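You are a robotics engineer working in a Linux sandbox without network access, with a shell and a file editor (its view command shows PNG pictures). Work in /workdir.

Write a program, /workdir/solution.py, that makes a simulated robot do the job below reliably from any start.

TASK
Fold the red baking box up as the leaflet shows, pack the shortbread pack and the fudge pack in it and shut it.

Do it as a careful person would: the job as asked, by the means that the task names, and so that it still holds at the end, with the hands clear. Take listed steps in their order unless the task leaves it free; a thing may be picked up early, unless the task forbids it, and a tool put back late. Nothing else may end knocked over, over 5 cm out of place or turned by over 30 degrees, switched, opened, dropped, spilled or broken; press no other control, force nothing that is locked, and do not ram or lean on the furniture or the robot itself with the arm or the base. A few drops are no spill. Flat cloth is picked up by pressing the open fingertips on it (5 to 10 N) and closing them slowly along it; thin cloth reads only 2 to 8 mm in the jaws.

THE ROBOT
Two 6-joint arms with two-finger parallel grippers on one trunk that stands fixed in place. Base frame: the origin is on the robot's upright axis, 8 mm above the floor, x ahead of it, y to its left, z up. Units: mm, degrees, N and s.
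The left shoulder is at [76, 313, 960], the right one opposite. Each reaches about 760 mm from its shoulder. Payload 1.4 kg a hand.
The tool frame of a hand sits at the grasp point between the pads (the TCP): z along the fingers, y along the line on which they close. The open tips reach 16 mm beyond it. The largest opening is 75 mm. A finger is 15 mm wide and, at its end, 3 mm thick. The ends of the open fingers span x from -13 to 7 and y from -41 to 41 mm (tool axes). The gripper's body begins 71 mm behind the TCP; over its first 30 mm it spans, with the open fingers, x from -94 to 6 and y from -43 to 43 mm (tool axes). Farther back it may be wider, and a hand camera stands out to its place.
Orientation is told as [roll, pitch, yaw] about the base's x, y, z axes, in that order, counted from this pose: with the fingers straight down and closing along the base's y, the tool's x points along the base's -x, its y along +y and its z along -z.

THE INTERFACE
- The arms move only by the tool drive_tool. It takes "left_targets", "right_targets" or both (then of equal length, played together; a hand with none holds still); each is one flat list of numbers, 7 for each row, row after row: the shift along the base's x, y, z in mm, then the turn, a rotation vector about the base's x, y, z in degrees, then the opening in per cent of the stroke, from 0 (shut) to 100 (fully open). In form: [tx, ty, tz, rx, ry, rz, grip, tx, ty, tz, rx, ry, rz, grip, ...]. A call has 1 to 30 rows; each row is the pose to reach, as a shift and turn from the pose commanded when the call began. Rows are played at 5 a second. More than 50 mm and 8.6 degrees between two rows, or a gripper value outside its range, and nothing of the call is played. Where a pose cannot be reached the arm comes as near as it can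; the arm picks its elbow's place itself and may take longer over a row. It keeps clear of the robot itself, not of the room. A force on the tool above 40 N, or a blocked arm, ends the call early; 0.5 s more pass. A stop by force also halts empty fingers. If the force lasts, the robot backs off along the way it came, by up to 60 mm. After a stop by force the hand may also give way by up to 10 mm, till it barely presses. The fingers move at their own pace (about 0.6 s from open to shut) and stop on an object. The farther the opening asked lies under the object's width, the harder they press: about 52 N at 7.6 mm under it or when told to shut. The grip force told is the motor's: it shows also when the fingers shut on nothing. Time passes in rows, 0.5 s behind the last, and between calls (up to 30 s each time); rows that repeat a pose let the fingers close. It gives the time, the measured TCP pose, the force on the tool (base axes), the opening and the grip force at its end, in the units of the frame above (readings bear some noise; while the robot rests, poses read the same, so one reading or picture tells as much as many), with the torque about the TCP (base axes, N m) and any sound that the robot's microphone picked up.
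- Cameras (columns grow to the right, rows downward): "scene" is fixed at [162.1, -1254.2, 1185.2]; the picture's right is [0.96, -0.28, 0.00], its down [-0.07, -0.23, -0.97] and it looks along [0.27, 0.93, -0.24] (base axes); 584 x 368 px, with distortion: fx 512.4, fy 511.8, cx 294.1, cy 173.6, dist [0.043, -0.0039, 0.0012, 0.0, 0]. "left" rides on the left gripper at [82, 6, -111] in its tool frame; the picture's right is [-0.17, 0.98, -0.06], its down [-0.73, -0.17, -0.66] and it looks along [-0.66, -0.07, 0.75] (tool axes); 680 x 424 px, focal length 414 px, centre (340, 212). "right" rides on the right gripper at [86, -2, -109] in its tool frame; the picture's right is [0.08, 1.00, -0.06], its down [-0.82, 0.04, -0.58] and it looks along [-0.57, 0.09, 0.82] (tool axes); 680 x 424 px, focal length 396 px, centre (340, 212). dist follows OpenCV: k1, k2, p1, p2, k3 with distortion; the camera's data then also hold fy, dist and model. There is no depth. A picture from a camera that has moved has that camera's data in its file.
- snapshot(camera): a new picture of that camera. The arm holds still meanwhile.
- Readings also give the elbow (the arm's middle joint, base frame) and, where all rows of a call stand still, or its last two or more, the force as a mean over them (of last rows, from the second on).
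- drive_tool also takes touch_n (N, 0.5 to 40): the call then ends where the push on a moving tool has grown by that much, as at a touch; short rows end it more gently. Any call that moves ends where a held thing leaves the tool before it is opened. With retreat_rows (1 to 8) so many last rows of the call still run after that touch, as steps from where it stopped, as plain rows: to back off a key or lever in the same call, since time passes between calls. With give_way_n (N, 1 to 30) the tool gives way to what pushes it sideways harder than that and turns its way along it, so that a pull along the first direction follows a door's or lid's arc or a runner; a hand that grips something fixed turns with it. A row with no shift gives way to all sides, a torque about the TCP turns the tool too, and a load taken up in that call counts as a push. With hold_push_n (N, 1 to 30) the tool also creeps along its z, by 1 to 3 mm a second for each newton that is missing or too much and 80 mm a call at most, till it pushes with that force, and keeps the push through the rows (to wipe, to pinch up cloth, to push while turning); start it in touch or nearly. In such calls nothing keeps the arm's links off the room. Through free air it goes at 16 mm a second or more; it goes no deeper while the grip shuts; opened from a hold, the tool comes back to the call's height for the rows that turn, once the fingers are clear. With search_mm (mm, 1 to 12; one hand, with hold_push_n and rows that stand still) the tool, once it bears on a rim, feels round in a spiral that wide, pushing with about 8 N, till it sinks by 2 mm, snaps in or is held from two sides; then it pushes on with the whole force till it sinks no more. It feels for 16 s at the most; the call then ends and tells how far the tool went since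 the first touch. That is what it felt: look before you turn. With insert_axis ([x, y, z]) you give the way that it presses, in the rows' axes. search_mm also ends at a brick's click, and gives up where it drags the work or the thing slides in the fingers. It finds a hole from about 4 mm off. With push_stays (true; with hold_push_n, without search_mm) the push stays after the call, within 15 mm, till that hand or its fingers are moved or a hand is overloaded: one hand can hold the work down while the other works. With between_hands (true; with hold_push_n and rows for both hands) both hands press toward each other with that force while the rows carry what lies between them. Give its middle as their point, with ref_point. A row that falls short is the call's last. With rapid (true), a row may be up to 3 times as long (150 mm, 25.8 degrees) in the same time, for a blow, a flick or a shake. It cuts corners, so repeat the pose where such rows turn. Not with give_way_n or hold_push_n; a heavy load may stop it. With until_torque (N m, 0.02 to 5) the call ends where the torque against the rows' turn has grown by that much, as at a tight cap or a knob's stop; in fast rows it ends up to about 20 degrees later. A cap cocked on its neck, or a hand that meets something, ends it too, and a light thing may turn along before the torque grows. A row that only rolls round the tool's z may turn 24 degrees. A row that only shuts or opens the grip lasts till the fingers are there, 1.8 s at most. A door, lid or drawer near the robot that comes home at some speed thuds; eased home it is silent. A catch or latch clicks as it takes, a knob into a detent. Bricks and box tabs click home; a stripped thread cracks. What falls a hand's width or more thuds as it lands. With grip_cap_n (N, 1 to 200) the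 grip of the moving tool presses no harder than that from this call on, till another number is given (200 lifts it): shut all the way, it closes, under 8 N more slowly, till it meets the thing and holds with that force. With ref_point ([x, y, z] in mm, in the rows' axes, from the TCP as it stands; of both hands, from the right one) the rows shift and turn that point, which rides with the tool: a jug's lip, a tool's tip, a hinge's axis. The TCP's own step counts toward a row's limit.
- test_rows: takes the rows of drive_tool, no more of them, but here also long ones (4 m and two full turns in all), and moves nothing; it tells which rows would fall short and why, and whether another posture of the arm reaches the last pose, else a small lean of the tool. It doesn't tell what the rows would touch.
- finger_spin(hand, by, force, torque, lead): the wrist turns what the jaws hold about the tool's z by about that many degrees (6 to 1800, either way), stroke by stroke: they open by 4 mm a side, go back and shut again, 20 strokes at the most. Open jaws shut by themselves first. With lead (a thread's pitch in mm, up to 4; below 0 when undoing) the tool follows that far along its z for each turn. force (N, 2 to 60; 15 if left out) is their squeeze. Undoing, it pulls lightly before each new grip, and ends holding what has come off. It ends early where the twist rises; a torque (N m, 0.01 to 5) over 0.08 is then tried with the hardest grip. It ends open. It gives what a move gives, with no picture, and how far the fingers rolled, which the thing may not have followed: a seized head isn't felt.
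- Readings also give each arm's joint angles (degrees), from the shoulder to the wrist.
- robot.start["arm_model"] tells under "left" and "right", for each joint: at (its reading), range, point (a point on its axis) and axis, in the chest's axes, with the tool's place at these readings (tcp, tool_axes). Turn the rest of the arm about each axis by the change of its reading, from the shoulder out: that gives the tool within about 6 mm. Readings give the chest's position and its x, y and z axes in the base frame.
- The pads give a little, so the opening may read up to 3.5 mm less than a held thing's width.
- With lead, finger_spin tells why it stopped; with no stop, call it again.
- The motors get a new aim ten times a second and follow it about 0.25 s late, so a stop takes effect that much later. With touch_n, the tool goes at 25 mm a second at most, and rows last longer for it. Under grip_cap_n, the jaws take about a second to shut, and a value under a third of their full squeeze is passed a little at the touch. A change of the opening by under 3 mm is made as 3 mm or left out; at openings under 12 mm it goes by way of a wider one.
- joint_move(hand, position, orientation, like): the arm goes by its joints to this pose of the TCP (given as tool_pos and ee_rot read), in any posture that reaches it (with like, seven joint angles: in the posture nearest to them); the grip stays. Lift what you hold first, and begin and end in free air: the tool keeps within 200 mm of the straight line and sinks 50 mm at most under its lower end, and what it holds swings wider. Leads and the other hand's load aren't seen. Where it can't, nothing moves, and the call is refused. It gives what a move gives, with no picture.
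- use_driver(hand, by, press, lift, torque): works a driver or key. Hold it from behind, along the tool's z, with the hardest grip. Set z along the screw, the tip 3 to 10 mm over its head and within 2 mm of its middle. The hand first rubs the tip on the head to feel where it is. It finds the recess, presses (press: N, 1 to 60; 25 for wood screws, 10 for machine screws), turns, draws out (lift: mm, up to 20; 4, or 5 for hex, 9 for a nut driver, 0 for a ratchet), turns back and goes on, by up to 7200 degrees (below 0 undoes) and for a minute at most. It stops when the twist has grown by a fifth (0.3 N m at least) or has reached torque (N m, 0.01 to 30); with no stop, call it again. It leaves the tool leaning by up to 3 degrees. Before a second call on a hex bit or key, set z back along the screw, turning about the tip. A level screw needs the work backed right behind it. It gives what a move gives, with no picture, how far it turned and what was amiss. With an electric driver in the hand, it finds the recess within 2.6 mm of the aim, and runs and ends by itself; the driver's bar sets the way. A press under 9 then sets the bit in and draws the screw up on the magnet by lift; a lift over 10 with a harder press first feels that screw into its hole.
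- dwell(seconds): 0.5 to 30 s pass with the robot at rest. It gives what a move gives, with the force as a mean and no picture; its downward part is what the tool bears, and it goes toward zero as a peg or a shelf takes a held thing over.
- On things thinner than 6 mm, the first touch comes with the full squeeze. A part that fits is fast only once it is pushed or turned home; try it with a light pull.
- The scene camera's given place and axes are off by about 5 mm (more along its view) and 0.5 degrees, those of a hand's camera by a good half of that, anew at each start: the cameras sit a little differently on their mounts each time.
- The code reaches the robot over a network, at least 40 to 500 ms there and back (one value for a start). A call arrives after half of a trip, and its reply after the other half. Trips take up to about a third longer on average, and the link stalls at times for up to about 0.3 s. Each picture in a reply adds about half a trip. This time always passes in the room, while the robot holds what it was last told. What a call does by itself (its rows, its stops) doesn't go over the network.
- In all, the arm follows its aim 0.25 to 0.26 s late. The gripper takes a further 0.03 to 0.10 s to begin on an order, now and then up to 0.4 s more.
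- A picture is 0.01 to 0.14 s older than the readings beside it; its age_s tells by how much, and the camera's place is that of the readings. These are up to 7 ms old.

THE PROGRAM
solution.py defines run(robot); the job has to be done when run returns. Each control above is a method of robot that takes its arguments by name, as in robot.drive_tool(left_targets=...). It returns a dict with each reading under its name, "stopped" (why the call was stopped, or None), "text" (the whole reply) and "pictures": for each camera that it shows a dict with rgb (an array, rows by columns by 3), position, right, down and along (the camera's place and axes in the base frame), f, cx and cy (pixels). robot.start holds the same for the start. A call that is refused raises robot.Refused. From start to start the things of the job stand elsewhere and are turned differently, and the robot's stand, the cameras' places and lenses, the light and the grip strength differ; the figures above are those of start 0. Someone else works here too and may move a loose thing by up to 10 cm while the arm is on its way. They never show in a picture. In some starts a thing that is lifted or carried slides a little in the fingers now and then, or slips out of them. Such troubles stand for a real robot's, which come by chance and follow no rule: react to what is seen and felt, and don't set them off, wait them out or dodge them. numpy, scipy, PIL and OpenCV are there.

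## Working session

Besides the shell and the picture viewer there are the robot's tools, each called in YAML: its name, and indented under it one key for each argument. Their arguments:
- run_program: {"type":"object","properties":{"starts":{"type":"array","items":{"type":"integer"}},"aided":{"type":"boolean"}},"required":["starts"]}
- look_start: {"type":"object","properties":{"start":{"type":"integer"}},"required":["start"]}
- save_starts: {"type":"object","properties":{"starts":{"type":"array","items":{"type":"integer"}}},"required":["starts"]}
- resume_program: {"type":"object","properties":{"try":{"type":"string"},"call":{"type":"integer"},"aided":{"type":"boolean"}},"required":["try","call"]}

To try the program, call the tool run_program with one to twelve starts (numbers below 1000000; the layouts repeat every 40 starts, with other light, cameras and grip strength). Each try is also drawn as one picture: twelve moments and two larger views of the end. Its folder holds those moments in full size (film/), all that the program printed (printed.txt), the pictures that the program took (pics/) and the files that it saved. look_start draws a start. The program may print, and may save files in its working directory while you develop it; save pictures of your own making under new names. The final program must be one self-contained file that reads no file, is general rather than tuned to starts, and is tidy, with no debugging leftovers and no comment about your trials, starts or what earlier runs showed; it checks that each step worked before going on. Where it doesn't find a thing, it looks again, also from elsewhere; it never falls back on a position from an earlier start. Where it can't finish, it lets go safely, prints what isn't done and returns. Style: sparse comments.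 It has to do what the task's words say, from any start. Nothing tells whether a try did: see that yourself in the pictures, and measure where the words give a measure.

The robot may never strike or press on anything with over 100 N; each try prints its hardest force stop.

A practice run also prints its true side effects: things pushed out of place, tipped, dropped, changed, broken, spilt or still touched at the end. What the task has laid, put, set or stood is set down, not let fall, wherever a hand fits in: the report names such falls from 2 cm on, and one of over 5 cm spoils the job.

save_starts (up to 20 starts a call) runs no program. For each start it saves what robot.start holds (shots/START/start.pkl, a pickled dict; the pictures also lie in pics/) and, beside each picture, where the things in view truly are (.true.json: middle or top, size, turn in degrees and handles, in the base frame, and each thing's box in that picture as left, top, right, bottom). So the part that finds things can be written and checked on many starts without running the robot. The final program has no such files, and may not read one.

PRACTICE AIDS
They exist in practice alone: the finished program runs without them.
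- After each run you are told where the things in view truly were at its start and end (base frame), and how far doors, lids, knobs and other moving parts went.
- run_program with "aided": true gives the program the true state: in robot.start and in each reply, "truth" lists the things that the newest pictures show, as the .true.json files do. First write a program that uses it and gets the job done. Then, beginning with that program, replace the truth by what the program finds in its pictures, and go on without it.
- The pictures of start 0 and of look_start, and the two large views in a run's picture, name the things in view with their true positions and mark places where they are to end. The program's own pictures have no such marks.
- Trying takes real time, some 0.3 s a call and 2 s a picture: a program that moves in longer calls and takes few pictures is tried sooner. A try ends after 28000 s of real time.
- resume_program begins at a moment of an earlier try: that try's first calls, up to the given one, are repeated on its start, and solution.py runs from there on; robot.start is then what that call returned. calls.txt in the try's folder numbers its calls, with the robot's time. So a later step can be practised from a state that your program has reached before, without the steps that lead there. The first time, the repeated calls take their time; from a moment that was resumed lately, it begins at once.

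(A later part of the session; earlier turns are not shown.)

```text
truly, parts that move: red baking box lid turns from 90 (shut) to 0 (open) degrees: 0 at the start, -2.3 to 92.1 on the way, 92.1 at the end; red baking box right lid wing turns from 90 (shut) to 0 (open) degrees: 0 at the start, 0 to 172 on the way, 95.5 at the end; red baking box lid flap turns from 90 (shut) to 0 (open) degrees: 0 at the start, 0 to 125 on the way, 87.6 at the end; red baking box left lid wing turns from 90 (shut) to 0 (open) degrees: 0 at the start, 0 to 172 on the way, 93.8 at the end; red baking box back wall turns from 90 (shut) to 0 (open) degrees: -0 at the start, -0 to 90.5 on the way, 87.9 at the end; red baking box right back ear turns from 90 (shut) to 0 (open) degrees: 0 at the start, -43.4 to 170.9 on the way, 90 at the end; red baking box left back ear turns from 90 (shut) to 0 (open) degrees: 0 at the start, -37.9 to 172 on the way, 91.3 at the end; red baking box right side turns from 90 (shut) to 0 (open) degrees: 0 at the start, 0 to 151.9 on the way, 89.6 at the end

start 120: the program ran to its end; ended at 974 s after 519 calls; force stops 0; side effects: none; picture: runs/095_start120/film.png
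truly, at the start (base frame, mm): red baking box middle [497.0, -27.0, 734.0], turned 0.0 degrees; shortbread pack middle [393.0, 477.0, 742.0], turned 127.0 degrees; red baking box inside top [497.0, -25.0, 735.0], turned 0.0 degrees; fudge pack middle [668.0, -286.0, 742.0], turned 125.0 degrees; red baking box left lid wing middle [397.0, 203.0, 734.0], turned to 0.0 degrees (shut 90.0, open 0.0); red baking box left back ear middle [387.0, 89.0, 734.0], turned to 0.0 degrees (shut 90.0, open 0.0); red baking box lid middle [497.0, 200.0, 734.0], turned to 0.0 degrees (shut 90.0, open 0.0); red baking box left side middle [386.0, -26.0, 734.0], turned to 0.0 degrees (shut 90.0, open 0.0); red baking box back wall middle [497.0, 89.0, 734.0], turned to -0.0 degrees (shut 90.0, open 0.0); red baking box lid flap middle [498.0, 306.0, 734.0], turned to 0.0 degrees (shut 90.0, open 0.0); red baking box right lid wing middle [598.0, 203.0, 734.0], turned to 0.0 degrees (shut 90.0, open 0.0); red baking box left front ear middle [386.0, -144.0, 734.0], turned to -0.0 degrees (shut 90.0, open 0.0); red baking box right back ear middle [608.0, 88.0, 734.0], turned to 0.0 degrees (shut 90.0, open 0.0); red baking box inner wall middle [496.0, -197.0, 734.0], turned to 0.0 degrees (shut 90.0, open 0.0); red baking box wall top middle [496.0, -170.0, 734.0], turned to -0.0 degrees (shut 90.0, open 0.0)
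truly, at the end (base frame, mm): red baking box middle [390.0, -25.0, 734.0], turned -1.0 degrees; shortbread pack middle [386.0, 14.0, 745.0], turned 180.0 degrees; red baking box inside top [390.0, -23.0, 735.0], turned -1.0 degrees; fudge pack middle [387.0, -55.0, 745.0], turned 179.0 degrees; red baking box wall top middle [388.0, -114.0, 782.0], turned to 90.0 degrees (shut 90.0, open 0.0); red baking box front wall middle [388.0, -117.0, 758.0], turned to 89.4 degrees (shut 90.0, open 0.0); red baking box inner wall middle [389.0, -110.0, 758.0], turned to 89.1 degrees (shut 90.0, open 0.0); red baking box lid flap middle [389.0, -105.0, 762.0], turned to 87.0 degrees (shut 90.0, open 0.0); red baking box right front ear middle [446.0, -114.0, 758.0], turned to 89.6 degrees (shut 90.0, open 0.0); red baking box back wall middle [391.0, 68.0, 758.0], turned to 87.4 degrees (shut 90.0, open 0.0); red baking box right back ear middle [451.0, 63.0, 758.0], turned to 89.4 degrees (shut 90.0, open 0.0); red baking box lid middle [390.0, -18.0, 782.0], turned to 92.6 degrees (shut 90.0, open 0.0)
truly, parts that move: red baking box left lid wing turns from 90 (shut) to 0 (open) degrees: 0 at the start, 0 to 172 on the way, 93.3 at the end; red baking box left back ear turns from 90 (shut) to 0 (open) degrees: 0 at the start, -44.8 to 172 on the way, 90.2 at the end; red baking box lid turns from 90 (shut) to 0 (open) degrees: 0 at the start, -1.7 to 92.6 on the way, 92.6 at the end; red baking box left side turns from 90 (shut) to 0 (open) degrees: 0 at the start, 0 to 152.5 on the way, 89.2 at the end; red baking box back wall turns from 90 (shut) to 0 (open) degrees: -0 at the start, -0 to 90.5 on the way, 87.4 at the end; red baking box lid flap turns from 90 (shut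) to 0 (open) degrees: 0 at the start, 0 to 117.4 on the way, 87 at the end; red baking box right lid wing turns from 90 (shut) to 0 (open) degrees: 0 at the start, 0 to 172 on the way, 94.5 at the end; red baking box left front ear turns from 90 (shut) to 0 (open) degrees: -0 at the start, -44.8 to 170.1 on the way, 89.6 at the end

start 121: the program ran to its end; ended at 923 s after 530 calls; force stops 0; side effects: none; picture: runs/095_start121/film.png
truly, at the start (base frame, mm): red baking box middle [484.0, -137.0, 750.0], turned 38.0 degrees; shortbread pack middle [569.0, -476.0, 758.0], turned 171.0 degrees; red baking box inside top [483.0, -136.0, 751.0], turned 38.0 degrees; fudge pack middle [666.0, 241.0, 758.0], turned -141.0 degrees; red baking box lid flap middle [279.0, 125.0, 750.0], turned to 0.0 degrees (shut 90.0, open 0.0); red baking box right lid wing middle [422.0, 106.0, 750.0], turned to 0.0 degrees (shut 90.0, open 0.0); red baking box lid middle [344.0, 41.0, 750.0], turned to -0.0 degrees (shut 90.0, open 0.0); red baking box left front ear middle [469.0, -298.0, 750.0], turned to -0.0 degrees (shut 90.0, open 0.0)
truly, at the end (base frame, mm): red baking box middle [394.0, -21.0, 750.0], turned 2.0 degrees; shortbread pack middle [390.0, -52.0, 761.0], turned -178.0 degrees; red baking box inside top [394.0, -19.0, 751.0], turned 2.0 degrees; fudge pack middle [393.0, 19.0, 761.0], turned 2.0 degrees; red baking box wall top middle [397.0, -109.0, 798.0], turned to 89.2 degrees (shut 90.0, open 0.0); red baking box front wall middle [397.0, -113.0, 774.0], turned to 89.4 degrees (shut 90.0, open 0.0); red baking box inner wall middle [397.0, -106.0, 774.0], turned to 89.9 degrees (shut 90.0, open 0.0); red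 baking box lid flap middle [397.0, -101.0, 777.0], turned to 86.7 degrees (shut 90.0, open 0.0); red baking box right front ear middle [454.0, -107.0, 774.0], turned to 89.6 degrees (shut 90.0, open 0.0); red baking box back wall middle [391.0, 72.0, 774.0], turned to 87.4 degrees (shut 90.0, open 0.0); red baking box right back ear middle [451.0, 69.0, 774.0], turned to 89.4 degrees (shut 90.0, open 0.0); red baking box lid middle [394.0, -14.0, 797.0], turned to 92.9 degrees (shut 90.0, open 0.0); red baking box left side middle [307.0, -24.0, 774.0], turned to 89.2 degrees (shut 90.0, open 0.0); red baking box left lid wing middle [313.0, -20.0, 779.0], turned to 92.7 degrees (shut 90.0, open 0.0)
truly, parts that move: red baking box lid flap turns from 90 (shut) to 0 (open) degrees: 0 at the start, 0 to 110 on the way, 86.7 at the end; red baking box right lid wing turns from 90 (shut) to 0 (open) degrees: 0 at the start, 0 to 172 on the way, 92.3 at the end; red baking box lid turns from 90 (shut) to 0 (open) degrees: -0 at the start, -1.6 to 92.9 on the way, 92.9 at the end; red baking box left front ear turns from 90 (shut) to 0 (open) degrees: -0 at the start, -78.1 to 172 on the way, 89.6 at the end; red baking box left side turns from 90 (shut) to 0 (open) degrees: 0 at the start, 0 to 161.2 on the way, 89.2 at the end; red baking box left back ear turns from 90 (shut) to 0 (open) degrees: 0 at the start, -78 to 170.7 on the way, 89.4 at the end; red baking box back wall turns from 90 (shut) to 0 (open) degrees: -0 at the start, -0 to 90.5 on the way, 87.4 at the end; red baking box front wall turns from 90 (shut) to 0 (open) degrees: -0 at the start, -0.1 to 90.5 on the way, 89.4 at the end

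start 122: the program ran to its end; ended at 1027 s after 498 calls; force stops 0; side effects: none; picture: runs/095_start122/film.png
truly, at the start (base frame, mm): red baking box middle [414.0, -124.0, 745.0], turned -31.0 degrees; shortbread pack middle [388.0, 254.0, 753.0], turned -111.0 degrees; red baking box inside top [414.0, -122.0, 746.0], turned -31.0 degrees; fudge pack middle [435.0, -493.0, 753.0], turned 148.0 degrees; red baking box left back ear middle [377.0, 31.0, 745.0], turned to 0.0 degrees (shut 90.0, open 0.0); red baking box left side middle [318.0, -68.0, 745.0], turned to 0.0 degrees (shut 90.0, open 0.0); red baking box wall top middle [341.0, -247.0, 745.0], turned to -0.0 degrees (shut 90.0, open 0.0); red baking box front wall middle [355.0, -224.0, 745.0], turned to -0.0 degrees (shut 90.0, open 0.0); red baking box inner wall middle [327.0, -270.0, 745.0], turned to 0.0 degrees (shut 90.0, open 0.0); red baking box left front ear middle [259.0, -169.0, 745.0], turned to -0.0 degrees (shut 90.0, open 0.0); red baking box right front ear middle [449.0, -281.0, 745.0], turned to -0.0 degrees (shut 90.0, open 0.0); red baking box left lid wing middle [444.0, 125.0, 745.0], turned to 0.0 degrees (shut 90.0, open 0.0); red baking box back wall middle [473.0, -24.0, 745.0], turned to -0.0 degrees (shut 90.0, open 0.0); red baking box right side middle [509.0, -180.0, 745.0], turned to 0.0 degrees (shut 90.0, open 0.0); red baking box lid middle [529.0, 71.0, 745.0], turned to 0.0 degrees (shut 90.0, open 0.0); red baking box right back ear middle [567.0, -81.0, 745.0], turned to 0.0 degrees (shut 90.0, open 0.0)
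truly, at the end (base frame, mm): red baking box middle [378.0, -33.0, 745.0], turned -1.0 degrees; shortbread pack middle [376.0, 12.0, 756.0], turned 179.0 degrees; fudge pack middle [375.0, -61.0, 756.0], turned 179.0 degrees; red baking box wall top middle [376.0, -121.0, 793.0], turned to 90.4 degrees (shut 90.0, open 0.0); red baking box front wall middle [376.0, -124.0, 769.0], turned to 89.4 degrees (shut 90.0, open 0.0); red baking box inner wall middle [377.0, -117.0, 769.0], turned to 88.8 degrees (shut 90.0, open 0.0); red baking box lid flap middle [377.0, -113.0, 771.0], turned to 86.6 degrees (shut 90.0, open 0.0); red baking box right front ear middle [434.0, -122.0, 769.0], turned to 89.6 degrees (shut 90.0, open 0.0); red baking box back wall middle [381.0, 60.0, 769.0], turned to 87.5 degrees (shut 90.0, open 0.0); red baking box right back ear middle [440.0, 54.0, 769.0], turned to 90.8 degrees (shut 90.0, open 0.0); red baking box lid middle [379.0, -26.0, 792.0], turned to 93.1 degrees (shut 90.0, open 0.0); leaflet middle [700.0, -186.0, 876.0], turned -116.0 degrees; red baking box right side middle [465.0, -35.0, 769.0], turned to 89.3 degrees (shut 90.0, open 0.0); red baking box right lid wing middle [459.0, -30.0, 773.0], turned to 94.6 degrees (shut 90.0, open 0.0)
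truly, parts that move: red baking box left back ear turns from 90 (shut) to 0 (open) degrees: 0 at the start, -76.8 to 172 on the way, 90.9 at the end; red baking box left side turns from 90 (shut) to 0 (open) degrees: 0 at the start, 0 to 161.2 on the way, 90 at the end; red baking box wall top turns from 90 (shut) to 0 (open) degrees: -0 at the start, -0 to 97.3 on the way, 90.4 at the end; red baking box front wall turns from 90 (shut) to 0 (open) degrees: -0 at the start, -0.1 to 90.5 on the way, 89.4 at the end; red baking box inner wall turns from 90 (shut) to 0 (open) degrees: 0 at the start, 0 to 108 on the way, 88.8 at the end; red baking box left front ear turns from 90 (shut) to 0 (open) degrees: -0 at the start, -76.8 to 169.2 on the way, 89.6 at the end; red baking box right front ear turns from 90 (shut) to 0 (open) degrees: -0 at the start, -47.6 to 170.4 on the way, 89.6 at the end; red baking box left lid wing turns from 90 (shut) to 0 (open) degrees: 0 at the start, 0 to 172 on the way, 94.6 at the end

start 123: the program ran to its end; ended at 975 s after 521 calls; force stops 0; side effects: none; picture: runs/095_start123/film.png
truly, at the start (base frame, mm): red baking box middle [457.0, 3.0, 742.0], turned 158.0 degrees; shortbread pack middle [310.0, 280.0, 751.0], turned -104.0 degrees; red baking box inside top [457.0, 2.0, 744.0], turned 158.0 degrees; fudge pack middle [486.0, -479.0, 751.0], turned -43.0 degrees; red baking box lid middle [374.0, -207.0, 742.0], turned to 0.0 degrees (shut 90.0, open 0.0); red baking box right side middle [354.0, 44.0, 742.0], turned to 0.0 degrees (shut 90.0, open 0.0); red baking box right lid wing middle [279.0, -173.0, 742.0], turned to 0.0 degrees (shut 90.0, open 0.0); red baking box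 back wall middle [415.0, -104.0, 742.0], turned to -0.0 degrees (shut 90.0, open 0.0); red baking box right front ear middle [398.0, 153.0, 742.0], turned to -0.0 degrees (shut 90.0, open 0.0); red baking box right back ear middle [312.0, -63.0, 742.0], turned to 0.0 degrees (shut 90.0, open 0.0); red baking box lid flap middle [335.0, -305.0, 742.0], turned to 0.0 degrees (shut 90.0, open 0.0); red baking box left lid wing middle [466.0, -247.0, 742.0], turned to 0.0 degrees (shut 90.0, open 0.0); red baking box left back ear middle [517.0, -144.0, 742.0], turned to 0.0 degrees (shut 90.0, open 0.0); red baking box front wall middle [500.0, 111.0, 742.0], turned to -0.0 degrees (shut 90.0, open 0.0); red baking box wall top middle [510.0, 136.0, 742.0], turned to -0.0 degrees (shut 90.0, open 0.0); red baking box inner wall middle [520.0, 161.0, 742.0], turned to 0.0 degrees (shut 90.0, open 0.0)
truly, at the end (base frame, mm): red baking box wall top middle [397.0, 121.0, 790.0], turned to 89.5 degrees (shut 90.0, open 0.0); red baking box front wall middle [397.0, 125.0, 766.0], turned to 89.4 degrees (shut 90.0, open 0.0); red baking box inner wall middle [397.0, 118.0, 767.0], turned to 89.6 degrees (shut 90.0, open 0.0); red baking box lid flap middle [397.0, 113.0, 767.0], turned to 86.2 degrees (shut 90.0, open 0.0); red baking box back wall middle [392.0, -60.0, 766.0], turned to 87.6 degrees (shut 90.0, open 0.0); red baking box lid middle [394.0, 26.0, 788.0], turned to 93.5 degrees (shut 90.0, open 0.0); red baking box right side middle [308.0, 35.0, 766.0], turned to 89.5 degrees (shut 90.0, open 0.0); red baking box right lid wing middle [314.0, 31.0, 770.0], turned to 93.8 degrees (shut 90.0, open 0.0)
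truly, parts that move: red baking box lid turns from 90 (shut) to 0 (open) degrees: 0 at the start, -1.2 to 93.5 on the way, 93.5 at the end; red baking box right side turns from 90 (shut) to 0 (open) degrees: 0 at the start, 0 to 161.3 on the way, 89.5 at the end; red baking box right lid wing turns from 90 (shut) to 0 (open) degrees: 0 at the start, 0 to 172 on the way, 93.8 at the end; red baking box back wall turns from 90 (shut) to 0 (open) degrees: -0 at the start, -0 to 90.5 on the way, 87.6 at the end; red baking box right front ear turns from 90 (shut) to 0 (open) degrees: -0 at the start, -78.4 to 171.9 on the way, 89.6 at the end; red baking box right back ear turns from 90 (shut) to 0 (open) degrees: 0 at the start, -78.4 to 171.4 on the way, 90.2 at the end; red baking box lid flap turns from 90 (shut) to 0 (open) degrees: 0 at the start, 0 to 115.4 on the way, 86.2 at the end; red baking box left lid wing turns from 90 (shut) to 0 (open) degrees: 0 at the start, 0 to 172 on the way, 94.3 at the end

start 124: the program ran to its end; ended at 964 s after 555 calls; force stops 0; side effects: none; picture: runs/095_start124/film.png
truly, at the start (base frame, mm): red baking box middle [461.0, 63.0, 739.0], turned 62.0 degrees; shortbread pack middle [322.0, 466.0, 747.0], turned -140.0 degrees; red baking box inside top [460.0, 64.0, 740.0], turned 62.0 degrees; fudge pack middle [636.0, -230.0, 747.0], turned 43.0 degrees; red baking box right lid wing middle [307.0, 261.0, 739.0], turned to 0.0 degrees (shut 90.0, open 0.0); red baking box right back ear middle [412.0, 215.0, 739.0], turned to 0.0 degrees (shut 90.0, open 0.0); red baking box lid middle [262.0, 170.0, 739.0], turned to -0.0 degrees (shut 90.0, open 0.0); red baking box back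 wall middle [359.0, 118.0, 739.0], turned to -0.0 degrees (shut 90.0, open 0.0); red baking box lid flap middle [169.0, 221.0, 739.0], turned to -0.0 degrees (shut 90.0, open 0.0); red baking box right side middle [514.0, 161.0, 739.0], turned to -0.0 degrees (shut 90.0, open 0.0); red baking box left lid wing middle [211.0, 83.0, 739.0], turned to 0.0 degrees (shut 90.0, open 0.0); red baking box left back ear middle [307.0, 21.0, 739.0], turned to 0.0 degrees (shut 90.0, open 0.0); red baking box left side middle [409.0, -34.0, 739.0], turned to 0.0 degrees (shut 90.0, open 0.0); red baking box right front ear middle [617.0, 105.0, 739.0], turned to -0.0 degrees (shut 90.0, open 0.0); red baking box front wall middle [563.0, 8.0, 739.0], turned to -0.0 degrees (shut 90.0, open 0.0); red baking box wall top middle [587.0, -4.0, 739.0], turned to 0.0 degrees (shut 90.0, open 0.0)
truly, at the end (base frame, mm): red baking box middle [391.0, -25.0, 739.0], turned 1.0 degrees; shortbread pack middle [392.0, 15.0, 750.0], turned -180.0 degrees; red baking box inside top [391.0, -23.0, 740.0], turned 1.0 degrees; fudge pack middle [387.0, -58.0, 750.0], turned 0.0 degrees; red baking box wall top middle [392.0, -113.0, 787.0], turned to 89.5 degrees (shut 90.0, open 0.0); red baking box front wall middle [392.0, -117.0, 763.0], turned to 89.4 degrees (shut 90.0, open 0.0); red baking box inner wall middle [392.0, -109.0, 763.0], turned to 89.6 degrees (shut 90.0, open 0.0); red baking box lid flap middle [392.0, -105.0, 766.0], turned to 87.5 degrees (shut 90.0, open 0.0); red baking box right front ear middle [450.0, -112.0, 763.0], turned to 89.6 degrees (shut 90.0, open 0.0); red baking box back wall middle [390.0, 68.0, 763.0], turned to 88.1 degrees (shut 90.0, open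 0.0); red baking box right back ear middle [450.0, 64.0, 763.0], turned to 90.7 degrees (shut 90.0, open 0.0); red baking box lid middle [391.0, -18.0, 786.0], turned to 92.2 degrees (shut 90.0, open 0.0); red baking box left side middle [304.0, -26.0, 763.0], turned to 89.2 degrees (shut 90.0, open 0.0); red baking box left lid wing middle [310.0, -22.0, 768.0], turned to 92.3 degrees (shut 90.0, open 0.0)
truly, parts that move: red baking box right lid wing turns from 90 (shut) to 0 (open) degrees: 0 at the start, 0 to 172 on the way, 93.3 at the end; red baking box right back ear turns from 90 (shut) to 0 (open) degrees: 0 at the start, -44.6 to 172 on the way, 90.7 at the end; red baking box lid turns from 90 (shut) to 0 (open) degrees: -0 at the start, -2.2 to 92.2 on the way, 92.2 at the end; red baking box back wall turns from 90 (shut) to 0 (open) degrees: -0 at the start, -0 to 90.5 on the way, 88.1 at the end; red baking box lid flap turns from 90 (shut) to 0 (open) degrees: -0 at the start, -0 to 120.8 on the way, 87.5 at the end; red baking box right side turns from 90 (shut) to 0 (open) degrees: -0 at the start, -0 to 152.3 on the way, 89.2 at the end; red baking box left lid wing turns from 90 (shut) to 0 (open) degrees: 0 at the start, 0 to 172 on the way, 92.3 at the end; red baking box left back ear turns from 90 (shut) to 0 (open) degrees: 0 at the start, -75.2 to 171.5 on the way, 89.4 at the end

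start 125: the program ran to its end; ended at 867 s after 486 calls; force stops 0; side effects: none; picture: runs/095_start125/film.png
truly, at the start (base frame, mm): red baking box middle [448.0, 25.0, 738.0], turned -173.0 degrees; shortbread pack middle [440.0, -538.0, 746.0], turned -59.0 degrees; fudge pack middle [615.0, 259.0, 746.0], turned -1.0 degrees; red baking box right lid wing middle [377.0, -216.0, 738.0], turned to 0.0 degrees (shut 90.0, open 0.0); red baking box lid flap middle [489.0, -305.0, 738.0], turned to 0.0 degrees (shut 90.0, open 0.0); red baking box inner wall middle [427.0, 193.0, 738.0], turned to 0.0 degrees (shut 90.0, open 0.0); red baking box wall top middle [430.0, 167.0, 738.0], turned to -0.0 degrees (shut 90.0, open 0.0); red baking box front wall middle [434.0, 140.0, 738.0], turned to -0.0 degrees (shut 90.0, open 0.0); red baking box right front ear middle [324.0, 128.0, 738.0], turned to -0.0 degrees (shut 90.0, open 0.0); red baking box lid middle [476.0, -200.0, 738.0], turned to 0.0 degrees (shut 90.0, open 0.0); red baking box left front ear middle [543.0, 155.0, 738.0], turned to -0.0 degrees (shut 90.0, open 0.0)
truly, at the end (base frame, mm): red baking box wall top middle [389.0, 114.0, 786.0], turned to 89.6 degrees (shut 90.0, open 0.0); red baking box front wall middle [389.0, 117.0, 762.0], turned to 89.4 degrees (shut 90.0, open 0.0); red baking box inner wall middle [389.0, 110.0, 762.0], turned to 89.6 degrees (shut 90.0, open 0.0); red baking box lid flap middle [389.0, 106.0, 765.0], turned to 88.0 degrees (shut 90.0, open 0.0); red baking box back wall middle [393.0, -67.0, 762.0], turned to 88.6 degrees (shut 90.0, open 0.0); red baking box lid middle [391.0, 19.0, 785.0], turned to 91.8 degrees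 (shut 90.0, open 0.0); red baking box right lid wing middle [310.0, 21.0, 767.0], turned to 92.8 degrees (shut 90.0, open 0.0); red baking box right side middle [304.0, 23.0, 762.0], turned to 89.2 degrees (shut 90.0, open 0.0); red baking box left lid wing middle [472.0, 24.0, 767.0], turned to 92.9 degrees (shut 90.0, open 0.0); red baking box left side middle [478.0, 27.0, 762.0], turned to 89.2 degrees (shut 90.0, open 0.0)
truly, parts that move: red baking box right lid wing turns from 90 (shut) to 0 (open) degrees: 0 at the start, 0 to 172 on the way, 92.8 at the end; red baking box lid flap turns from 90 (shut) to 0 (open) degrees: 0 at the start, 0 to 114.8 on the way, 88 at the end; red baking box inner wall turns from 90 (shut) to 0 (open) degrees: 0 at the start, 0 to 106.7 on the way, 89.6 at the end; red baking box wall top turns from 90 (shut) to 0 (open) degrees: -0 at the start, -0 to 97.3 on the way, 89.6 at the end; red baking box front wall turns from 90 (shut) to 0 (open) degrees: -0 at the start, -0.1 to 90.5 on the way, 89.4 at the end; red baking box right front ear turns from 90 (shut) to 0 (open) degrees: -0 at the start, -75.2 to 172 on the way, 89.6 at the end; red baking box lid turns from 90 (shut) to 0 (open) degrees: 0 at the start, -1.7 to 91.8 on the way, 91.8 at the end; red baking box left front ear turns from 90 (shut) to 0 (open) degrees: -0 at the start, -37.5 to 168.9 on the way, 89.6 at the end

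start 126: the program ran to its end; ended at 1013 s after 546 calls; force stops 0; side effects: none; picture: runs/095_start126/film.png
truly, at the start (base frame, mm): red baking box middle [479.0, -143.0, 748.0], turned 2.0 degrees; shortbread pack middle [467.0, -453.0, 757.0], turned -160.0 degrees; red baking box inside top [479.0, -141.0, 750.0], turned 2.0 degrees; fudge pack middle [431.0, 252.0, 757.0], turned 3.0 degrees; red baking box left lid wing middle [372.0, 83.0, 748.0], turned to 0.0 degrees (shut 90.0, open 0.0); red baking box left back ear middle [365.0, -31.0, 748.0], turned to 0.0 degrees (shut 90.0, open 0.0); red baking box lid middle [472.0, 83.0, 748.0], turned to 0.0 degrees (shut 90.0, open 0.0); red baking box back wall middle [476.0, -27.0, 748.0], turned to -0.0 degrees (shut 90.0, open 0.0); red baking box left side middle [369.0, -146.0, 748.0], turned to 0.0 degrees (shut 90.0, open 0.0); red baking box lid flap middle [469.0, 189.0, 748.0], turned to 0.0 degrees (shut 90.0, open 0.0); red baking box right lid wing middle [573.0, 89.0, 748.0], turned to 0.0 degrees (shut 90.0, open 0.0); red baking box left front ear middle [372.0, -264.0, 748.0], turned to -0.0 degrees (shut 90.0, open 0.0); red baking box right back ear middle [586.0, -25.0, 748.0], turned to 0.0 degrees (shut 90.0, open 0.0); red baking box inner wall middle [484.0, -313.0, 748.0], turned to 0.0 degrees (shut 90.0, open 0.0); red baking box wall top middle [484.0, -286.0, 748.0], turned to -0.0 degrees (shut 90.0, open 0.0); red baking box right side middle [590.0, -140.0, 748.0], turned to 0.0 degrees (shut 90.0, open 0.0)
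truly, at the end (base frame, mm): red baking box middle [384.0, -24.0, 748.0], turned 2.0 degrees; shortbread pack middle [385.0, -54.0, 760.0], turned -178.0 degrees; red baking box inside top [384.0, -23.0, 750.0], turned 2.0 degrees; fudge pack middle [381.0, 15.0, 760.0], turned 2.0 degrees; red baking box wall top middle [387.0, -113.0, 796.0], turned to 89.8 degrees (shut 90.0, open 0.0); red baking box front wall middle [387.0, -116.0, 773.0], turned to 89.4 degrees (shut 90.0, open 0.0); red baking box inner wall middle [387.0, -109.0, 773.0], turned to 89.3 degrees (shut 90.0, open 0.0); red baking box lid flap middle [387.0, -105.0, 776.0], turned to 87.0 degrees (shut 90.0, open 0.0); red baking box right front ear middle [444.0, -111.0, 772.0], turned to 89.6 degrees (shut 90.0, open 0.0); red baking box back wall middle [382.0, 68.0, 773.0], turned to 87.5 degrees (shut 90.0, open 0.0); red baking box right back ear middle [441.0, 65.0, 772.0], turned to 90.7 degrees (shut 90.0, open 0.0); red baking box lid middle [384.0, -17.0, 796.0], turned to 92.7 degrees (shut 90.0, open 0.0); red baking box left side middle [298.0, -27.0, 773.0], turned to 89.2 degrees (shut 90.0, open 0.0); red baking box left lid wing middle [303.0, -23.0, 777.0], turned to 93.3 degrees (shut 90.0, open 0.0)
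truly, parts that move: red baking box left lid wing turns from 90 (shut) to 0 (open) degrees: 0 at the start, 0 to 172 on the way, 93.3 at the end; red baking box left back ear turns from 90 (shut) to 0 (open) degrees: 0 at the start, -31.7 to 166.5 on the way, 89.9 at the end; red baking box lid turns from 90 (shut) to 0 (open) degrees: 0 at the start, -2 to 92.7 on the way, 92.7 at the end; red baking box back wall turns from 90 (shut) to 0 (open) degrees: -0 at the start, -0 to 90.5 on the way, 87.5 at the end; red baking box left side turns from 90 (shut) to 0 (open) degrees: 0 at the start, 0 to 148.8 on the way, 89.2 at the end; red baking box lid flap turns from 90 (shut) to 0 (open) degrees: 0 at the start, 0 to 113 on the way, 87 at the end; red baking box right lid wing turns from 90 (shut) to 0 (open) degrees: 0 at the start, 0 to 172 on the way, 97.7 at the end; red baking box left front ear turns from 90 (shut) to 0 (open) degrees: -0 at the start, -31.7 to 172 on the way, 89.6 at the end

start 127: the program ran to its end; ended at 973 s after 516 calls; force stops 0; side effects: none; picture: runs/095_start127/film.png
truly, at the start (base frame, mm): red baking box middle [456.0, -155.0, 735.0], turned 11.0 degrees; shortbread pack middle [413.0, -555.0, 743.0], turned -156.0 degrees; red baking box inside top [456.0, -154.0, 736.0], turned 11.0 degrees; fudge pack middle [485.0, 279.0, 743.0], turned 110.0 degrees; red baking box left front ear middle [369.0, -291.0, 735.0], turned to -0.0 degrees (shut 90.0, open 0.0); red baking box left side middle [347.0, -176.0, 735.0], turned to 0.0 degrees (shut 90.0, open 0.0); red baking box front wall middle [477.0, -269.0, 735.0], turned to -0.0 degrees (shut 90.0, open 0.0); red baking box wall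 top middle [482.0, -296.0, 735.0], turned to -0.0 degrees (shut 90.0, open 0.0); red baking box inner wall middle [487.0, -322.0, 735.0], turned to 0.0 degrees (shut 90.0, open 0.0); red baking box lid flap middle [394.0, 171.0, 735.0], turned to 0.0 degrees (shut 90.0, open 0.0); red baking box left back ear middle [326.0, -63.0, 735.0], turned to 0.0 degrees (shut 90.0, open 0.0); red baking box back wall middle [434.0, -42.0, 735.0], turned to -0.0 degrees (shut 90.0, open 0.0); red baking box right front ear middle [586.0, -250.0, 735.0], turned to -0.0 degrees (shut 90.0, open 0.0); red baking box right side middle [565.0, -135.0, 735.0], turned to 0.0 degrees (shut 90.0, open 0.0); red baking box left lid wing middle [314.0, 51.0, 735.0], turned to 0.0 degrees (shut 90.0, open 0.0); red baking box lid middle [414.0, 67.0, 735.0], turned to 0.0 degrees (shut 90.0, open 0.0)
truly, at the end (base frame, mm): red baking box middle [391.0, -24.0, 735.0], turned 0.0 degrees; shortbread pack middle [387.0, -54.0, 746.0], turned -180.0 degrees; fudge pack middle [390.0, 19.0, 746.0], turned 180.0 degrees; red baking box wall top middle [390.0, -112.0, 783.0], turned to 90.3 degrees (shut 90.0, open 0.0); red baking box front wall middle [390.0, -116.0, 759.0], turned to 89.4 degrees (shut 90.0, open 0.0); red baking box inner wall middle [390.0, -108.0, 759.0], turned to 88.9 degrees (shut 90.0, open 0.0); red baking box lid flap middle [390.0, -104.0, 761.0], turned to 87.0 degrees (shut 90.0, open 0.0); red baking box right front ear middle [448.0, -112.0, 759.0], turned to 89.6 degrees (shut 90.0, open 0.0); leaflet middle [723.0, -315.0, 866.0], turned -97.0 degrees; red baking box back wall middle [391.0, 69.0, 759.0], turned to 88.0 degrees (shut 90.0, open 0.0);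 red baking box right back ear middle [451.0, 65.0, 759.0], turned to 89.4 degrees (shut 90.0, open 0.0); christmas card middle [699.0, -608.0, 793.0], turned -121.0 degrees; red baking box lid middle [391.0, -17.0, 782.0], turned to 92.8 degrees (shut 90.0, open 0.0); red baking box left side middle [304.0, -24.0, 759.0], turned to 90.1 degrees (shut 90.0, open 0.0); red baking box left lid wing middle [310.0, -20.0, 763.0], turned to 94.0 degrees (shut 90.0, open 0.0)
truly, parts that move: red baking box left front ear turns from 90 (shut) to 0 (open) degrees: -0 at the start, -78.9 to 169.8 on the way, 89.6 at the end; red baking box left side turns from 90 (shut) to 0 (open) degrees: 0 at the start, 0 to 161.3 on the way, 90.1 at the end; red baking box front wall turns from 90 (shut) to 0 (open) degrees: -0 at the start, -0.1 to 90.5 on the way, 89.4 at the end; red baking box wall top turns from 90 (shut) to 0 (open) degrees: -0 at the start, -0 to 97.4 on the way, 90.3 at the end; red baking box inner wall turns from 90 (shut) to 0 (open) degrees: 0 at the start, 0 to 109.6 on the way, 88.9 at the end; red baking box lid flap turns from 90 (shut) to 0 (open) degrees: 0 at the start, 0 to 115 on the way, 87 at the end; red baking box left back ear turns from 90 (shut) to 0 (open) degrees: 0 at the start, -78.9 to 171.3 on the way, 90.2 at the end; red baking box back wall turns from 90 (shut) to 0 (open) degrees: -0 at the start, -0 to 90.5 on the way, 88 at the end

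start 134: the program ran to its end; ended at 1006 s after 546 calls; force stops 0; side effects: none; picture: runs/095_start134/film.png
truly, at the start (base frame, mm): red baking box middle [506.0, -7.0, 746.0], turned 24.0 degrees; shortbread pack middle [651.0, 366.0, 755.0], turned -142.0 degrees; red baking box inside top [505.0, -6.0, 748.0], turned 24.0 degrees; fudge pack middle [674.0, -435.0, 755.0], turned -89.0 degrees; red baking box left lid wing middle [320.0, 161.0, 746.0], turned to 0.0 degrees (shut 90.0, open 0.0); red baking box lid middle [414.0, 199.0, 746.0], turned to 0.0 degrees (shut 90.0, open 0.0); red baking box lid flap middle [371.0, 296.0, 746.0], turned to 0.0 degrees (shut 90.0, open 0.0); red baking box left back ear middle [358.0, 53.0, 746.0], turned to 0.0 degrees (shut 90.0, open 0.0); red baking box back wall middle [459.0, 98.0, 746.0], turned to -0.0 degrees (shut 90.0, open 0.0); red baking box right lid wing middle [504.0, 243.0, 746.0], turned to 0.0 degrees (shut 90.0, open 0.0); red baking box right back ear middle [560.0, 143.0, 746.0], turned to 0.0 degrees (shut 90.0, open 0.0); red baking box left side middle [404.0, -52.0, 746.0], turned to 0.0 degrees (shut 90.0, open 0.0); red baking box right side middle [607.0, 38.0, 746.0], turned to 0.0 degrees (shut 90.0, open 0.0); red baking box left front ear middle [452.0, -160.0, 746.0], turned to -0.0 degrees (shut 90.0, open 0.0); red baking box front wall middle [553.0, -113.0, 746.0], turned to -0.0 degrees (shut 90.0, open 0.0); red baking box wall top middle [564.0, -138.0, 746.0], turned to -0.0 degrees (shut 90.0, open 0.0)
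truly, at the end (base frame, mm): red baking box middle [387.0, -27.0, 746.0], turned 1.0 degrees; shortbread pack middle [380.0, 16.0, 758.0], turned -180.0 degrees; fudge pack middle [385.0, -59.0, 758.0], turned -179.0 degrees; red baking box wall top middle [388.0, -115.0, 795.0], turned to 89.7 degrees (shut 90.0, open 0.0); red baking box front wall middle [388.0, -118.0, 771.0], turned to 89.4 degrees (shut 90.0, open 0.0); red baking box inner wall middle [388.0, -111.0, 771.0], turned to 89.5 degrees (shut 90.0, open 0.0); red baking box lid flap middle [388.0, -107.0, 773.0], turned to 87.6 degrees (shut 90.0, open 0.0); red baking box right front ear middle [446.0, -114.0, 771.0], turned to 89.6 degrees (shut 90.0, open 0.0); red baking box back wall middle [386.0, 66.0, 771.0], turned to 88.3 degrees (shut 90.0, open 0.0); red baking box right back ear middle [446.0, 63.0, 771.0], turned to 89.5 degrees (shut 90.0, open 0.0); red baking box lid middle [387.0, -20.0, 794.0], turned to 92.2 degrees (shut 90.0, open 0.0); red baking box left side middle [300.0, -28.0, 771.0], turned to 89.2 degrees (shut 90.0, open 0.0); red baking box left lid wing middle [306.0, -24.0, 775.0], turned to 94.0 degrees (shut 90.0, open 0.0)
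truly, parts that move: red baking box left lid wing turns from 90 (shut) to 0 (open) degrees: 0 at the start, 0 to 172 on the way, 94 at the end; red baking box lid turns from 90 (shut) to 0 (open) degrees: 0 at the start, -1.9 to 92.2 on the way, 92.2 at the end; red baking box lid flap turns from 90 (shut) to 0 (open) degrees: 0 at the start, 0 to 109.8 on the way, 87.6 at the end; red baking box left back ear turns from 90 (shut) to 0 (open) degrees: 0 at the start, -52.9 to 171.7 on the way, 89.8 at the end; red baking box back wall turns from 90 (shut) to 0 (open) degrees: -0 at the start, -0 to 90.5 on the way, 88.3 at the end; red baking box right lid wing turns from 90 (shut) to 0 (open) degrees: 0 at the start, 0 to 172 on the way, 94.7 at the end; red baking box right back ear turns from 90 (shut) to 0 (open) degrees: 0 at the start, -27.8 to 171 on the way, 89.5 at the end; red baking box left side turns from 90 (shut) to 0 (open) degrees: 0 at the start, 0 to 154.6 on the way, 89.2 at the end
```

View /workdir/runs/095_start117/film.png

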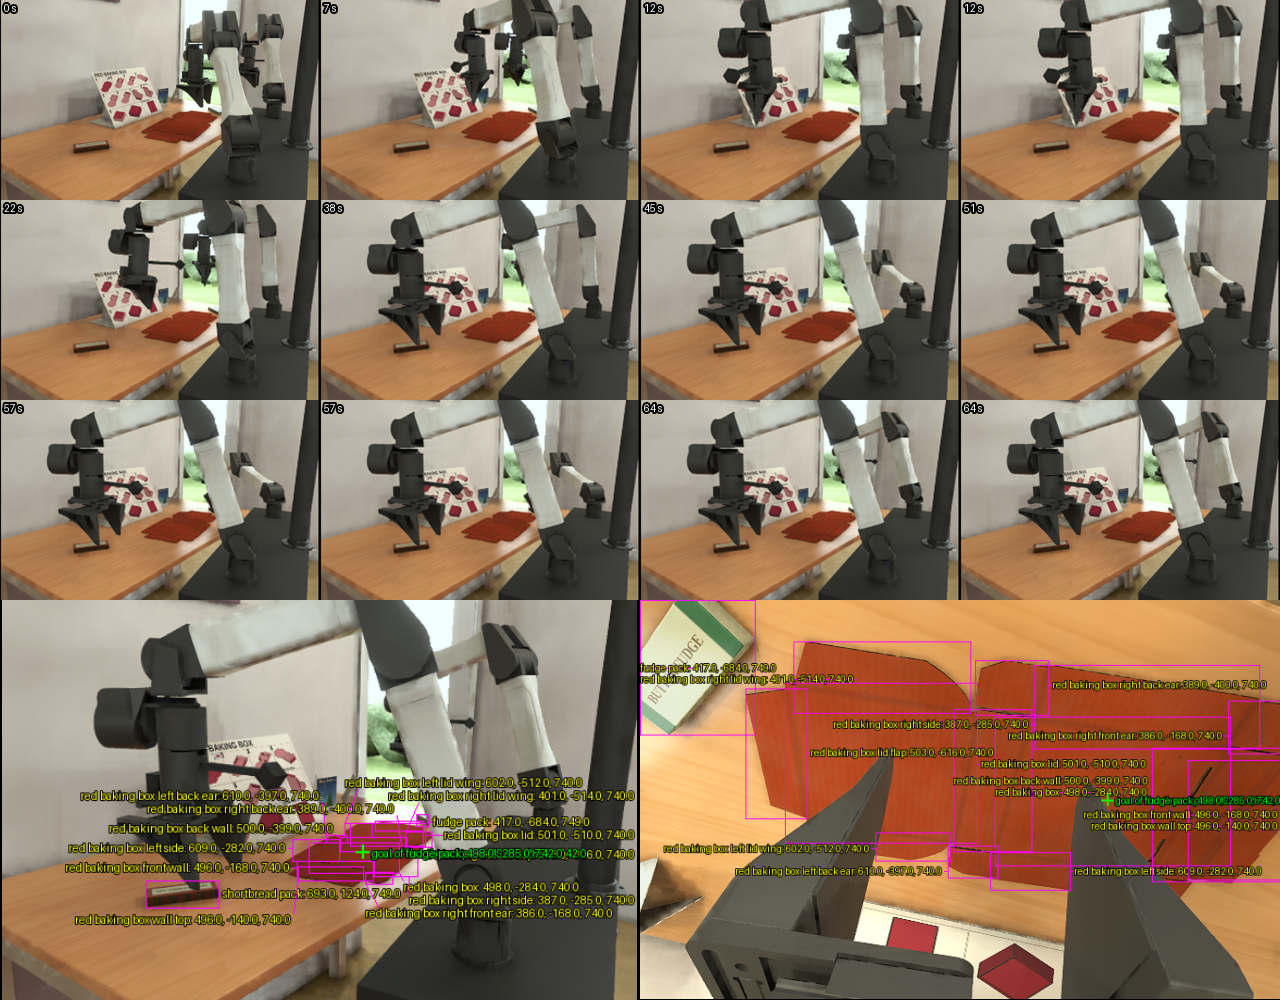

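View /workdir/dev/a.png

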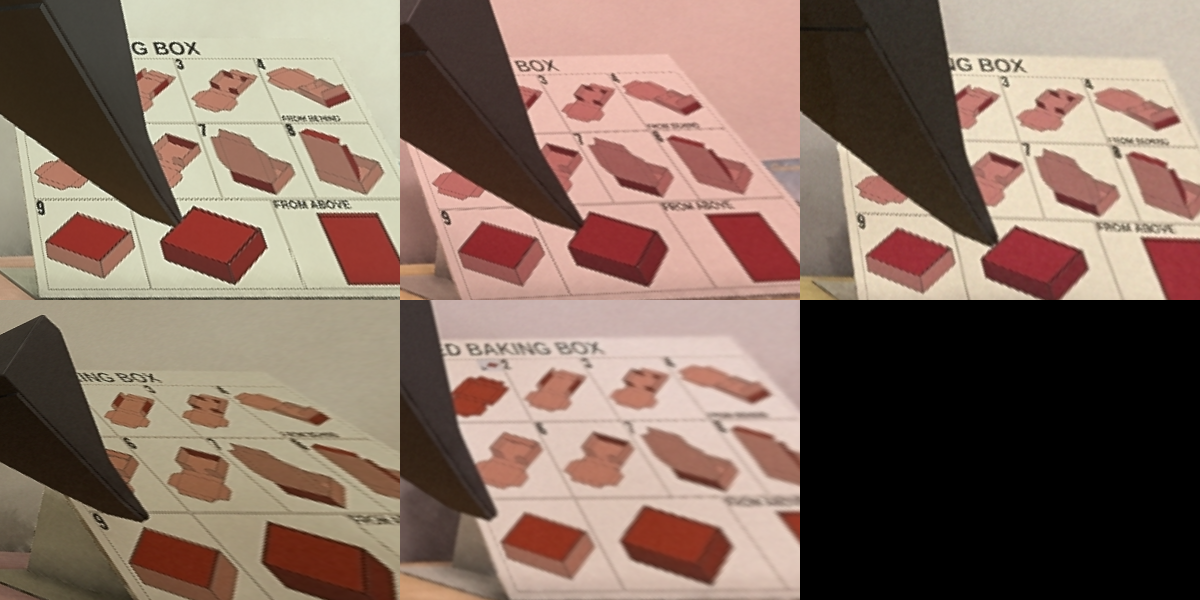

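```bash
cd /workdir && cat dev/dry.py | cut -c1-260; cat dev/env.py | cut -c1-220; ls runs/095_start117/pics; cat runs/095_start117/pics/$(ls runs/095_start117/pics | grep json | sed -n 5p)
```

```text
exec(open('/workdir/dev/env.py').read())
import traceback,collections
from multiprocessing import Pool
E=pickle.load(open('/workdir/dev/edges.pkl','rb'))
TI=Table.__init__
class M:
    class Refused(Exception): pass
    def __init__(m,st): m.start=st; m.cur=dict(st,stopped=None); m.n=m.rows=0
    def drive_tool(m,**k):
        m.n+=1
        for h in HANDS:
            if h+'_targets' in k:
                p0=np.array(m.cur[h+'_tool_pos']); R0=from_rpy(m.cur[h+'_ee_rot']); rows=np.reshape(k[h+'_targets'],(-1,7)); m.rows+=len(rows); last=np.zeros(7)
                for r in rows:
                    assert np.linalg.norm(r[:3]-last[:3])<50 and np.linalg.norm(rotvec(rot(r[3:6])@rot(last[3:6]).T))<8.6; last=r
                m.cur[h+'_tool_pos']=p0+r[:3]; m.cur[h+'_ee_rot']=to_rpy(rot(r[3:6])@R0); m.cur[h+"_width"]=r[6]*.75; m.cur[h+'_grasp_force']=8*(k.get('grip_cap_n') in (10,13) or abs(r[6]*.75-19)<.01)
        return {k:v for k,v in m.cur.items() if k.startswith(('left_','right_')) or k=='stopped'}
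on=Arm.now; oo=Arm.orders
Arm.now=lambda arm,finger=0: Aim(arm.aim.tip+arm.aim.R[:,1]*finger*arm.aim.width/2,arm.aim.R,arm.aim.width,finger) if arm.aim else on(arm,finger)
def orders(arm,aims): arm.path=aims; return oo(arm,aims)
Arm.orders=orders; Tracker.follow=lambda *a:1
class D(Folder):
    def view(s,*a): s.pics+=1
    def look(s,*a): s.pics+=1; s.tracker.x[ANGLE['back']]+=5*('back' in a); s.clicks+=1; return True
    def examine(s,h,kind,p): s.notes.append('EXAMINE'); return s.home_in(h,kind)
    def first_within_reach(s,h,aims): a=super().first_within_reach(h,aims); i=aims.index(a); s.notes+=['L%d'%i]*(i>0)+['NOREACH']*int(s.room(h,a)<=0); return a
    def pry(s,*a): s.notes.append('PRY'); super().pry(*a)
    def spot(s,kind,*a): s.packs[kind]=s.tp[kind]; return s.angle("lid")<80
    def pinch(s,h,n,*a): s.tracker.x[ANGLE[n]]+=5*('wing' in n); return super().pinch(h,n,*a)
    def holds_pack(s,h): return abs(s.arms[h].grip-22)<.01
    def pick(s,kind): s.kind=kind; r=super().pick(kind); s.notes.append('%s%s'%(kind[0],r and (r[0][0],int(r[2]),r[3]))); s.form=r; return r
    def draw_near(s,p):
        super().draw_near(p); h=min(HANDS,key=lambda hand: np.linalg.norm(p.place-shoulder(hand))); s.tp[s.kind]=Pack(p.place+70*unit((shoulder(h)+[360,120*SIDE[h],0]-p.place)*[1,1,0]),p.yaw); s.notes.append('draw')
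    def set_down(s,h,aim): super().set_down(h,aim); b=unit(-aim.R[:,0]*[1,1,0]); s.tp[s.kind]=Pack(np.r_[(aim.point-b*s.form[3])[:2],s.level+20],atan2(b[1],b[0])); s.notes.append('>'+fv(aim.point[:2])*int(s.angle('front')<45)); return True
    def slide(s,path,spots): super().slide(path,spots); s.notes.append('slide%s'%list(spots.values()))
    def play(s,orders,**k):
        f=[x for x in traceback.extract_stack() if '/src/' in x.filename and x.name not in('move','travel','go','approach','withdraw','settle')][-1]; tag='%s:%d'%(f.name,f.lineno)
        b=s.tracker.box; big=RADII>10.5; n=len(next(iter(orders.values())))
        for i in sorted({*range(0,n,2),n-1}):
            A={h:s.arms[h].path[i] if h in orders else s.arms[h].now() for h in HANDS}; B={h:hand_balls(h,A[h]) for h in HANDS}
            for h in orders:
                q,mg=s.tracker.joints_for(h,A[h].tip,A[h].R); o=orders[h][i][0]; j=np.minimum(q-LOW,HIGH-q).argmin()+1
                d={'trunk':(gap_to_trunk(hand_balls(h,(lambda p,R,*_:Aim(p+R@TIP,R,A[h].width))(*forward(h,o)))),52),'hand':(gap_between(*B.values()),45),'table':((B[h][:,2]-RADII)[big].min()-s.level,8),'j%d'%j:(mg,3),'leaf':(gap_to_block(B[h],s.L['centre'],sp
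                for kk,(v,lim) in d.items():
                    if v<lim: s.bad[tag+' '+kk]=min(s.bad.get(tag+' '+kk,99),v)
        return super().play(orders,**k)
def one(a):
    s,edge,steps=a; st,T=shot(s); g=D(M(st)); g.pics=0; g.L=T.get('leaflet',dict(centre=[2000,0,0],yaw=0,size=[1,1,1])); g.notes=[]; g.bad={}; o,yaw=truepose(T); g.tracker.x[PLACE]=o; g.tracker.x[YAW]=yaw
    g.tp={k:Pack(np.r_[T[k+' pack']['centre'][:2],o[2]+18.5],T[k+' pack']['yaw']) for k in PACKS}
    G=globals(); G['find_blank']=lambda *a:True; Table.find_edge=lambda *a:edge or E[s]; Table.looks_bare=lambda *a:True; Table.__init__=lambda t,tr,v:TI(t,tr,[]); G['mount_error']=lambda *a:np.zeros(3)
    try:
        for st_ in steps:
            if st_=='skip':
                for n in CREASES: g.tracker.expect(n,0 if n in('back','lid') else 90,1)
            elif st_=='jump': g.tracker.x[[0,1,YAW]]=*g.goal.origin[:2],g.goal.yaw; g.bad={}
            else: getattr(g,st_)()
    except Unfinished as e: g.notes.append('FAILED %s'%e)
    return g.notes,g.bad,(g.robot.n,g.robot.rows,g.pics)
if __name__=='__main__':
    if sys.argv[1]=='fold': J=[(s,e,['survey','jump']+[x for x in STEPS[2:] if x!='pack']) for s in(11,) for e in eval(sys.argv[2])]; N=['%d/%d'%j[1] for j in J]
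    else: J=[(s,None,['survey','arrange','skip','pack']) for s in eval(sys.argv[2])]; N=[j[0] for j in J]
    W=collections.defaultdict(list)
    for n,(notes,bad,c) in zip(N,Pool(2).map(one,J,1)):
        print(n,' '.join(notes).replace("'",'').replace(', ',',') or c)
        for k,v in bad.items(): W[k].append('%s:%.0f'%(n,v))
    for k,v in W.items(): print(k,*v[:8],'+%d'%(len(v)-8) if len(v)>8 else '')
import glob,pickle,sys,json
for _f in sorted(glob.glob('/workdir/src/*.py')): exec(compile(open(_f).read(),_f,'exec'))
exec(open('/workdir/dev/hx.py').read()); from builtins import print
def rundir(n=''): return sorted(glob.glob('/workdir/runs/%s*'%n))[-1]
def runlog(n=''): return pickle.load(open(rundir(n)+'/log.pkl','rb'))
def mkview(e):
    p=dict(e['pic']); p['rgb']=cv2.imdecode(p['rgb'],1); c=Camera(p); c.eye=e['eye']; return View(e['name'],c,e['q'],e['load'])
def overlay(v,t,sc=1):
    im=cv2.resize(np.ascontiguousarray(v.cam.pic['rgb'][:,:,::-1]),None,fx=sc,fy=sc,interpolation=cv2.INTER_AREA)
    if t is not None:
        i,P,uv,n=v.rims(t.camera(v)[0],t.box); m,f=v.search(uv,n,3)
        for u,ok in zip(uv,f&(abs(m)<1.5)): cv2.circle(im,tuple(np.round((u+.5)*sc-.5).astype(int).tolist()),1,(0,255,0) if ok else (255,60,0),-1)
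    return im
def sheet(ims,cols,out='/workdir/dev/a.png'):
    h=max(i.shape[0] for i in ims); w=max(i.shape[1] for i in ims); S=np.zeros((h*-(-len(ims)//cols),w*min(cols,len(ims)),3),np.uint8)
    for k,i in enumerate(ims): S[k//cols*h:k//cols*h+i.shape[0],k%cols*w:k%cols*w+i.shape[1]]=i
    cv2.imwrite(out,S)
def shot(s):
    T={}
    for c in ('scene','left','right'):
        for t in json.load(open(f'/workdir/shots/{s}/pics/000_{c}.true.json'))['things']: T[t['name'].replace('red baking box ','').replace('red baking ','')]=t
    return pickle.load(open(f'/workdir/shots/{s}/start.pkl','rb')),T
def truepose(T):
    c=np.array(T['box']['centre']); L={'lid flap':(0,332.2),'lid':(0,226.3),'inner wall':(0,-170),'left lid wing':(-100.7,229.5),'right lid wing':(100.7,229.5),'box':(0,0),'wall top':(0,-143.1),'front wall':(0,-115.7),'b
    a=np.array([complex(*L[k]) for k in L if k in T]); b=np.array([complex(*T[k]['centre'][:2]) for k in L if k in T])
    r=((b-b.mean())*np.conj(a-a.mean())).sum(); r/=abs(r); o=b.mean()-r*a.mean()
    return np.array([o.real,o.imag,(sum(T['box']['foot_top_z'])+c[2])/3]),np.degrees(np.angle(r))
FLAT_=dict.fromkeys(CREASES,0)
def startviews(st): return [View(c,Camera(st['pictures'][c]),inverse(c,np.array(st[c+'_tool_pos']),from_rpy(st[c+'_ee_rot']))[0] if c!='scene' else None) for c in ('scene','left','right')]
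def found(s):
    t=Tracker(); t.x,t.P=pickle.load(open('/workdir/dev/found.pkl','rb'))[s]; return t
000_left.json
000_left.png
000_right.json
000_right.png
000_scene.json
000_scene.png
004_left.json
004_left.png
005_right.json
005_right.png
007_left.json
007_left.png
009_right.json
009_right.png
011_left.json
011_left.png
012_right.json
012_right.png
016_left.json
016_left.png
017_right.json
017_right.png
021_right.json
021_right.png
{"position": [396.9, -285.9, 1090.5], "right": [-0.9819, -0.1282, -0.1397], "down": [-0.1892, 0.7084, 0.68], "along": [0.0118, 0.6941, -0.7197], "f": 401.8, "cx": 340.0, "cy": 212.0, "age_s": 0.129}
```

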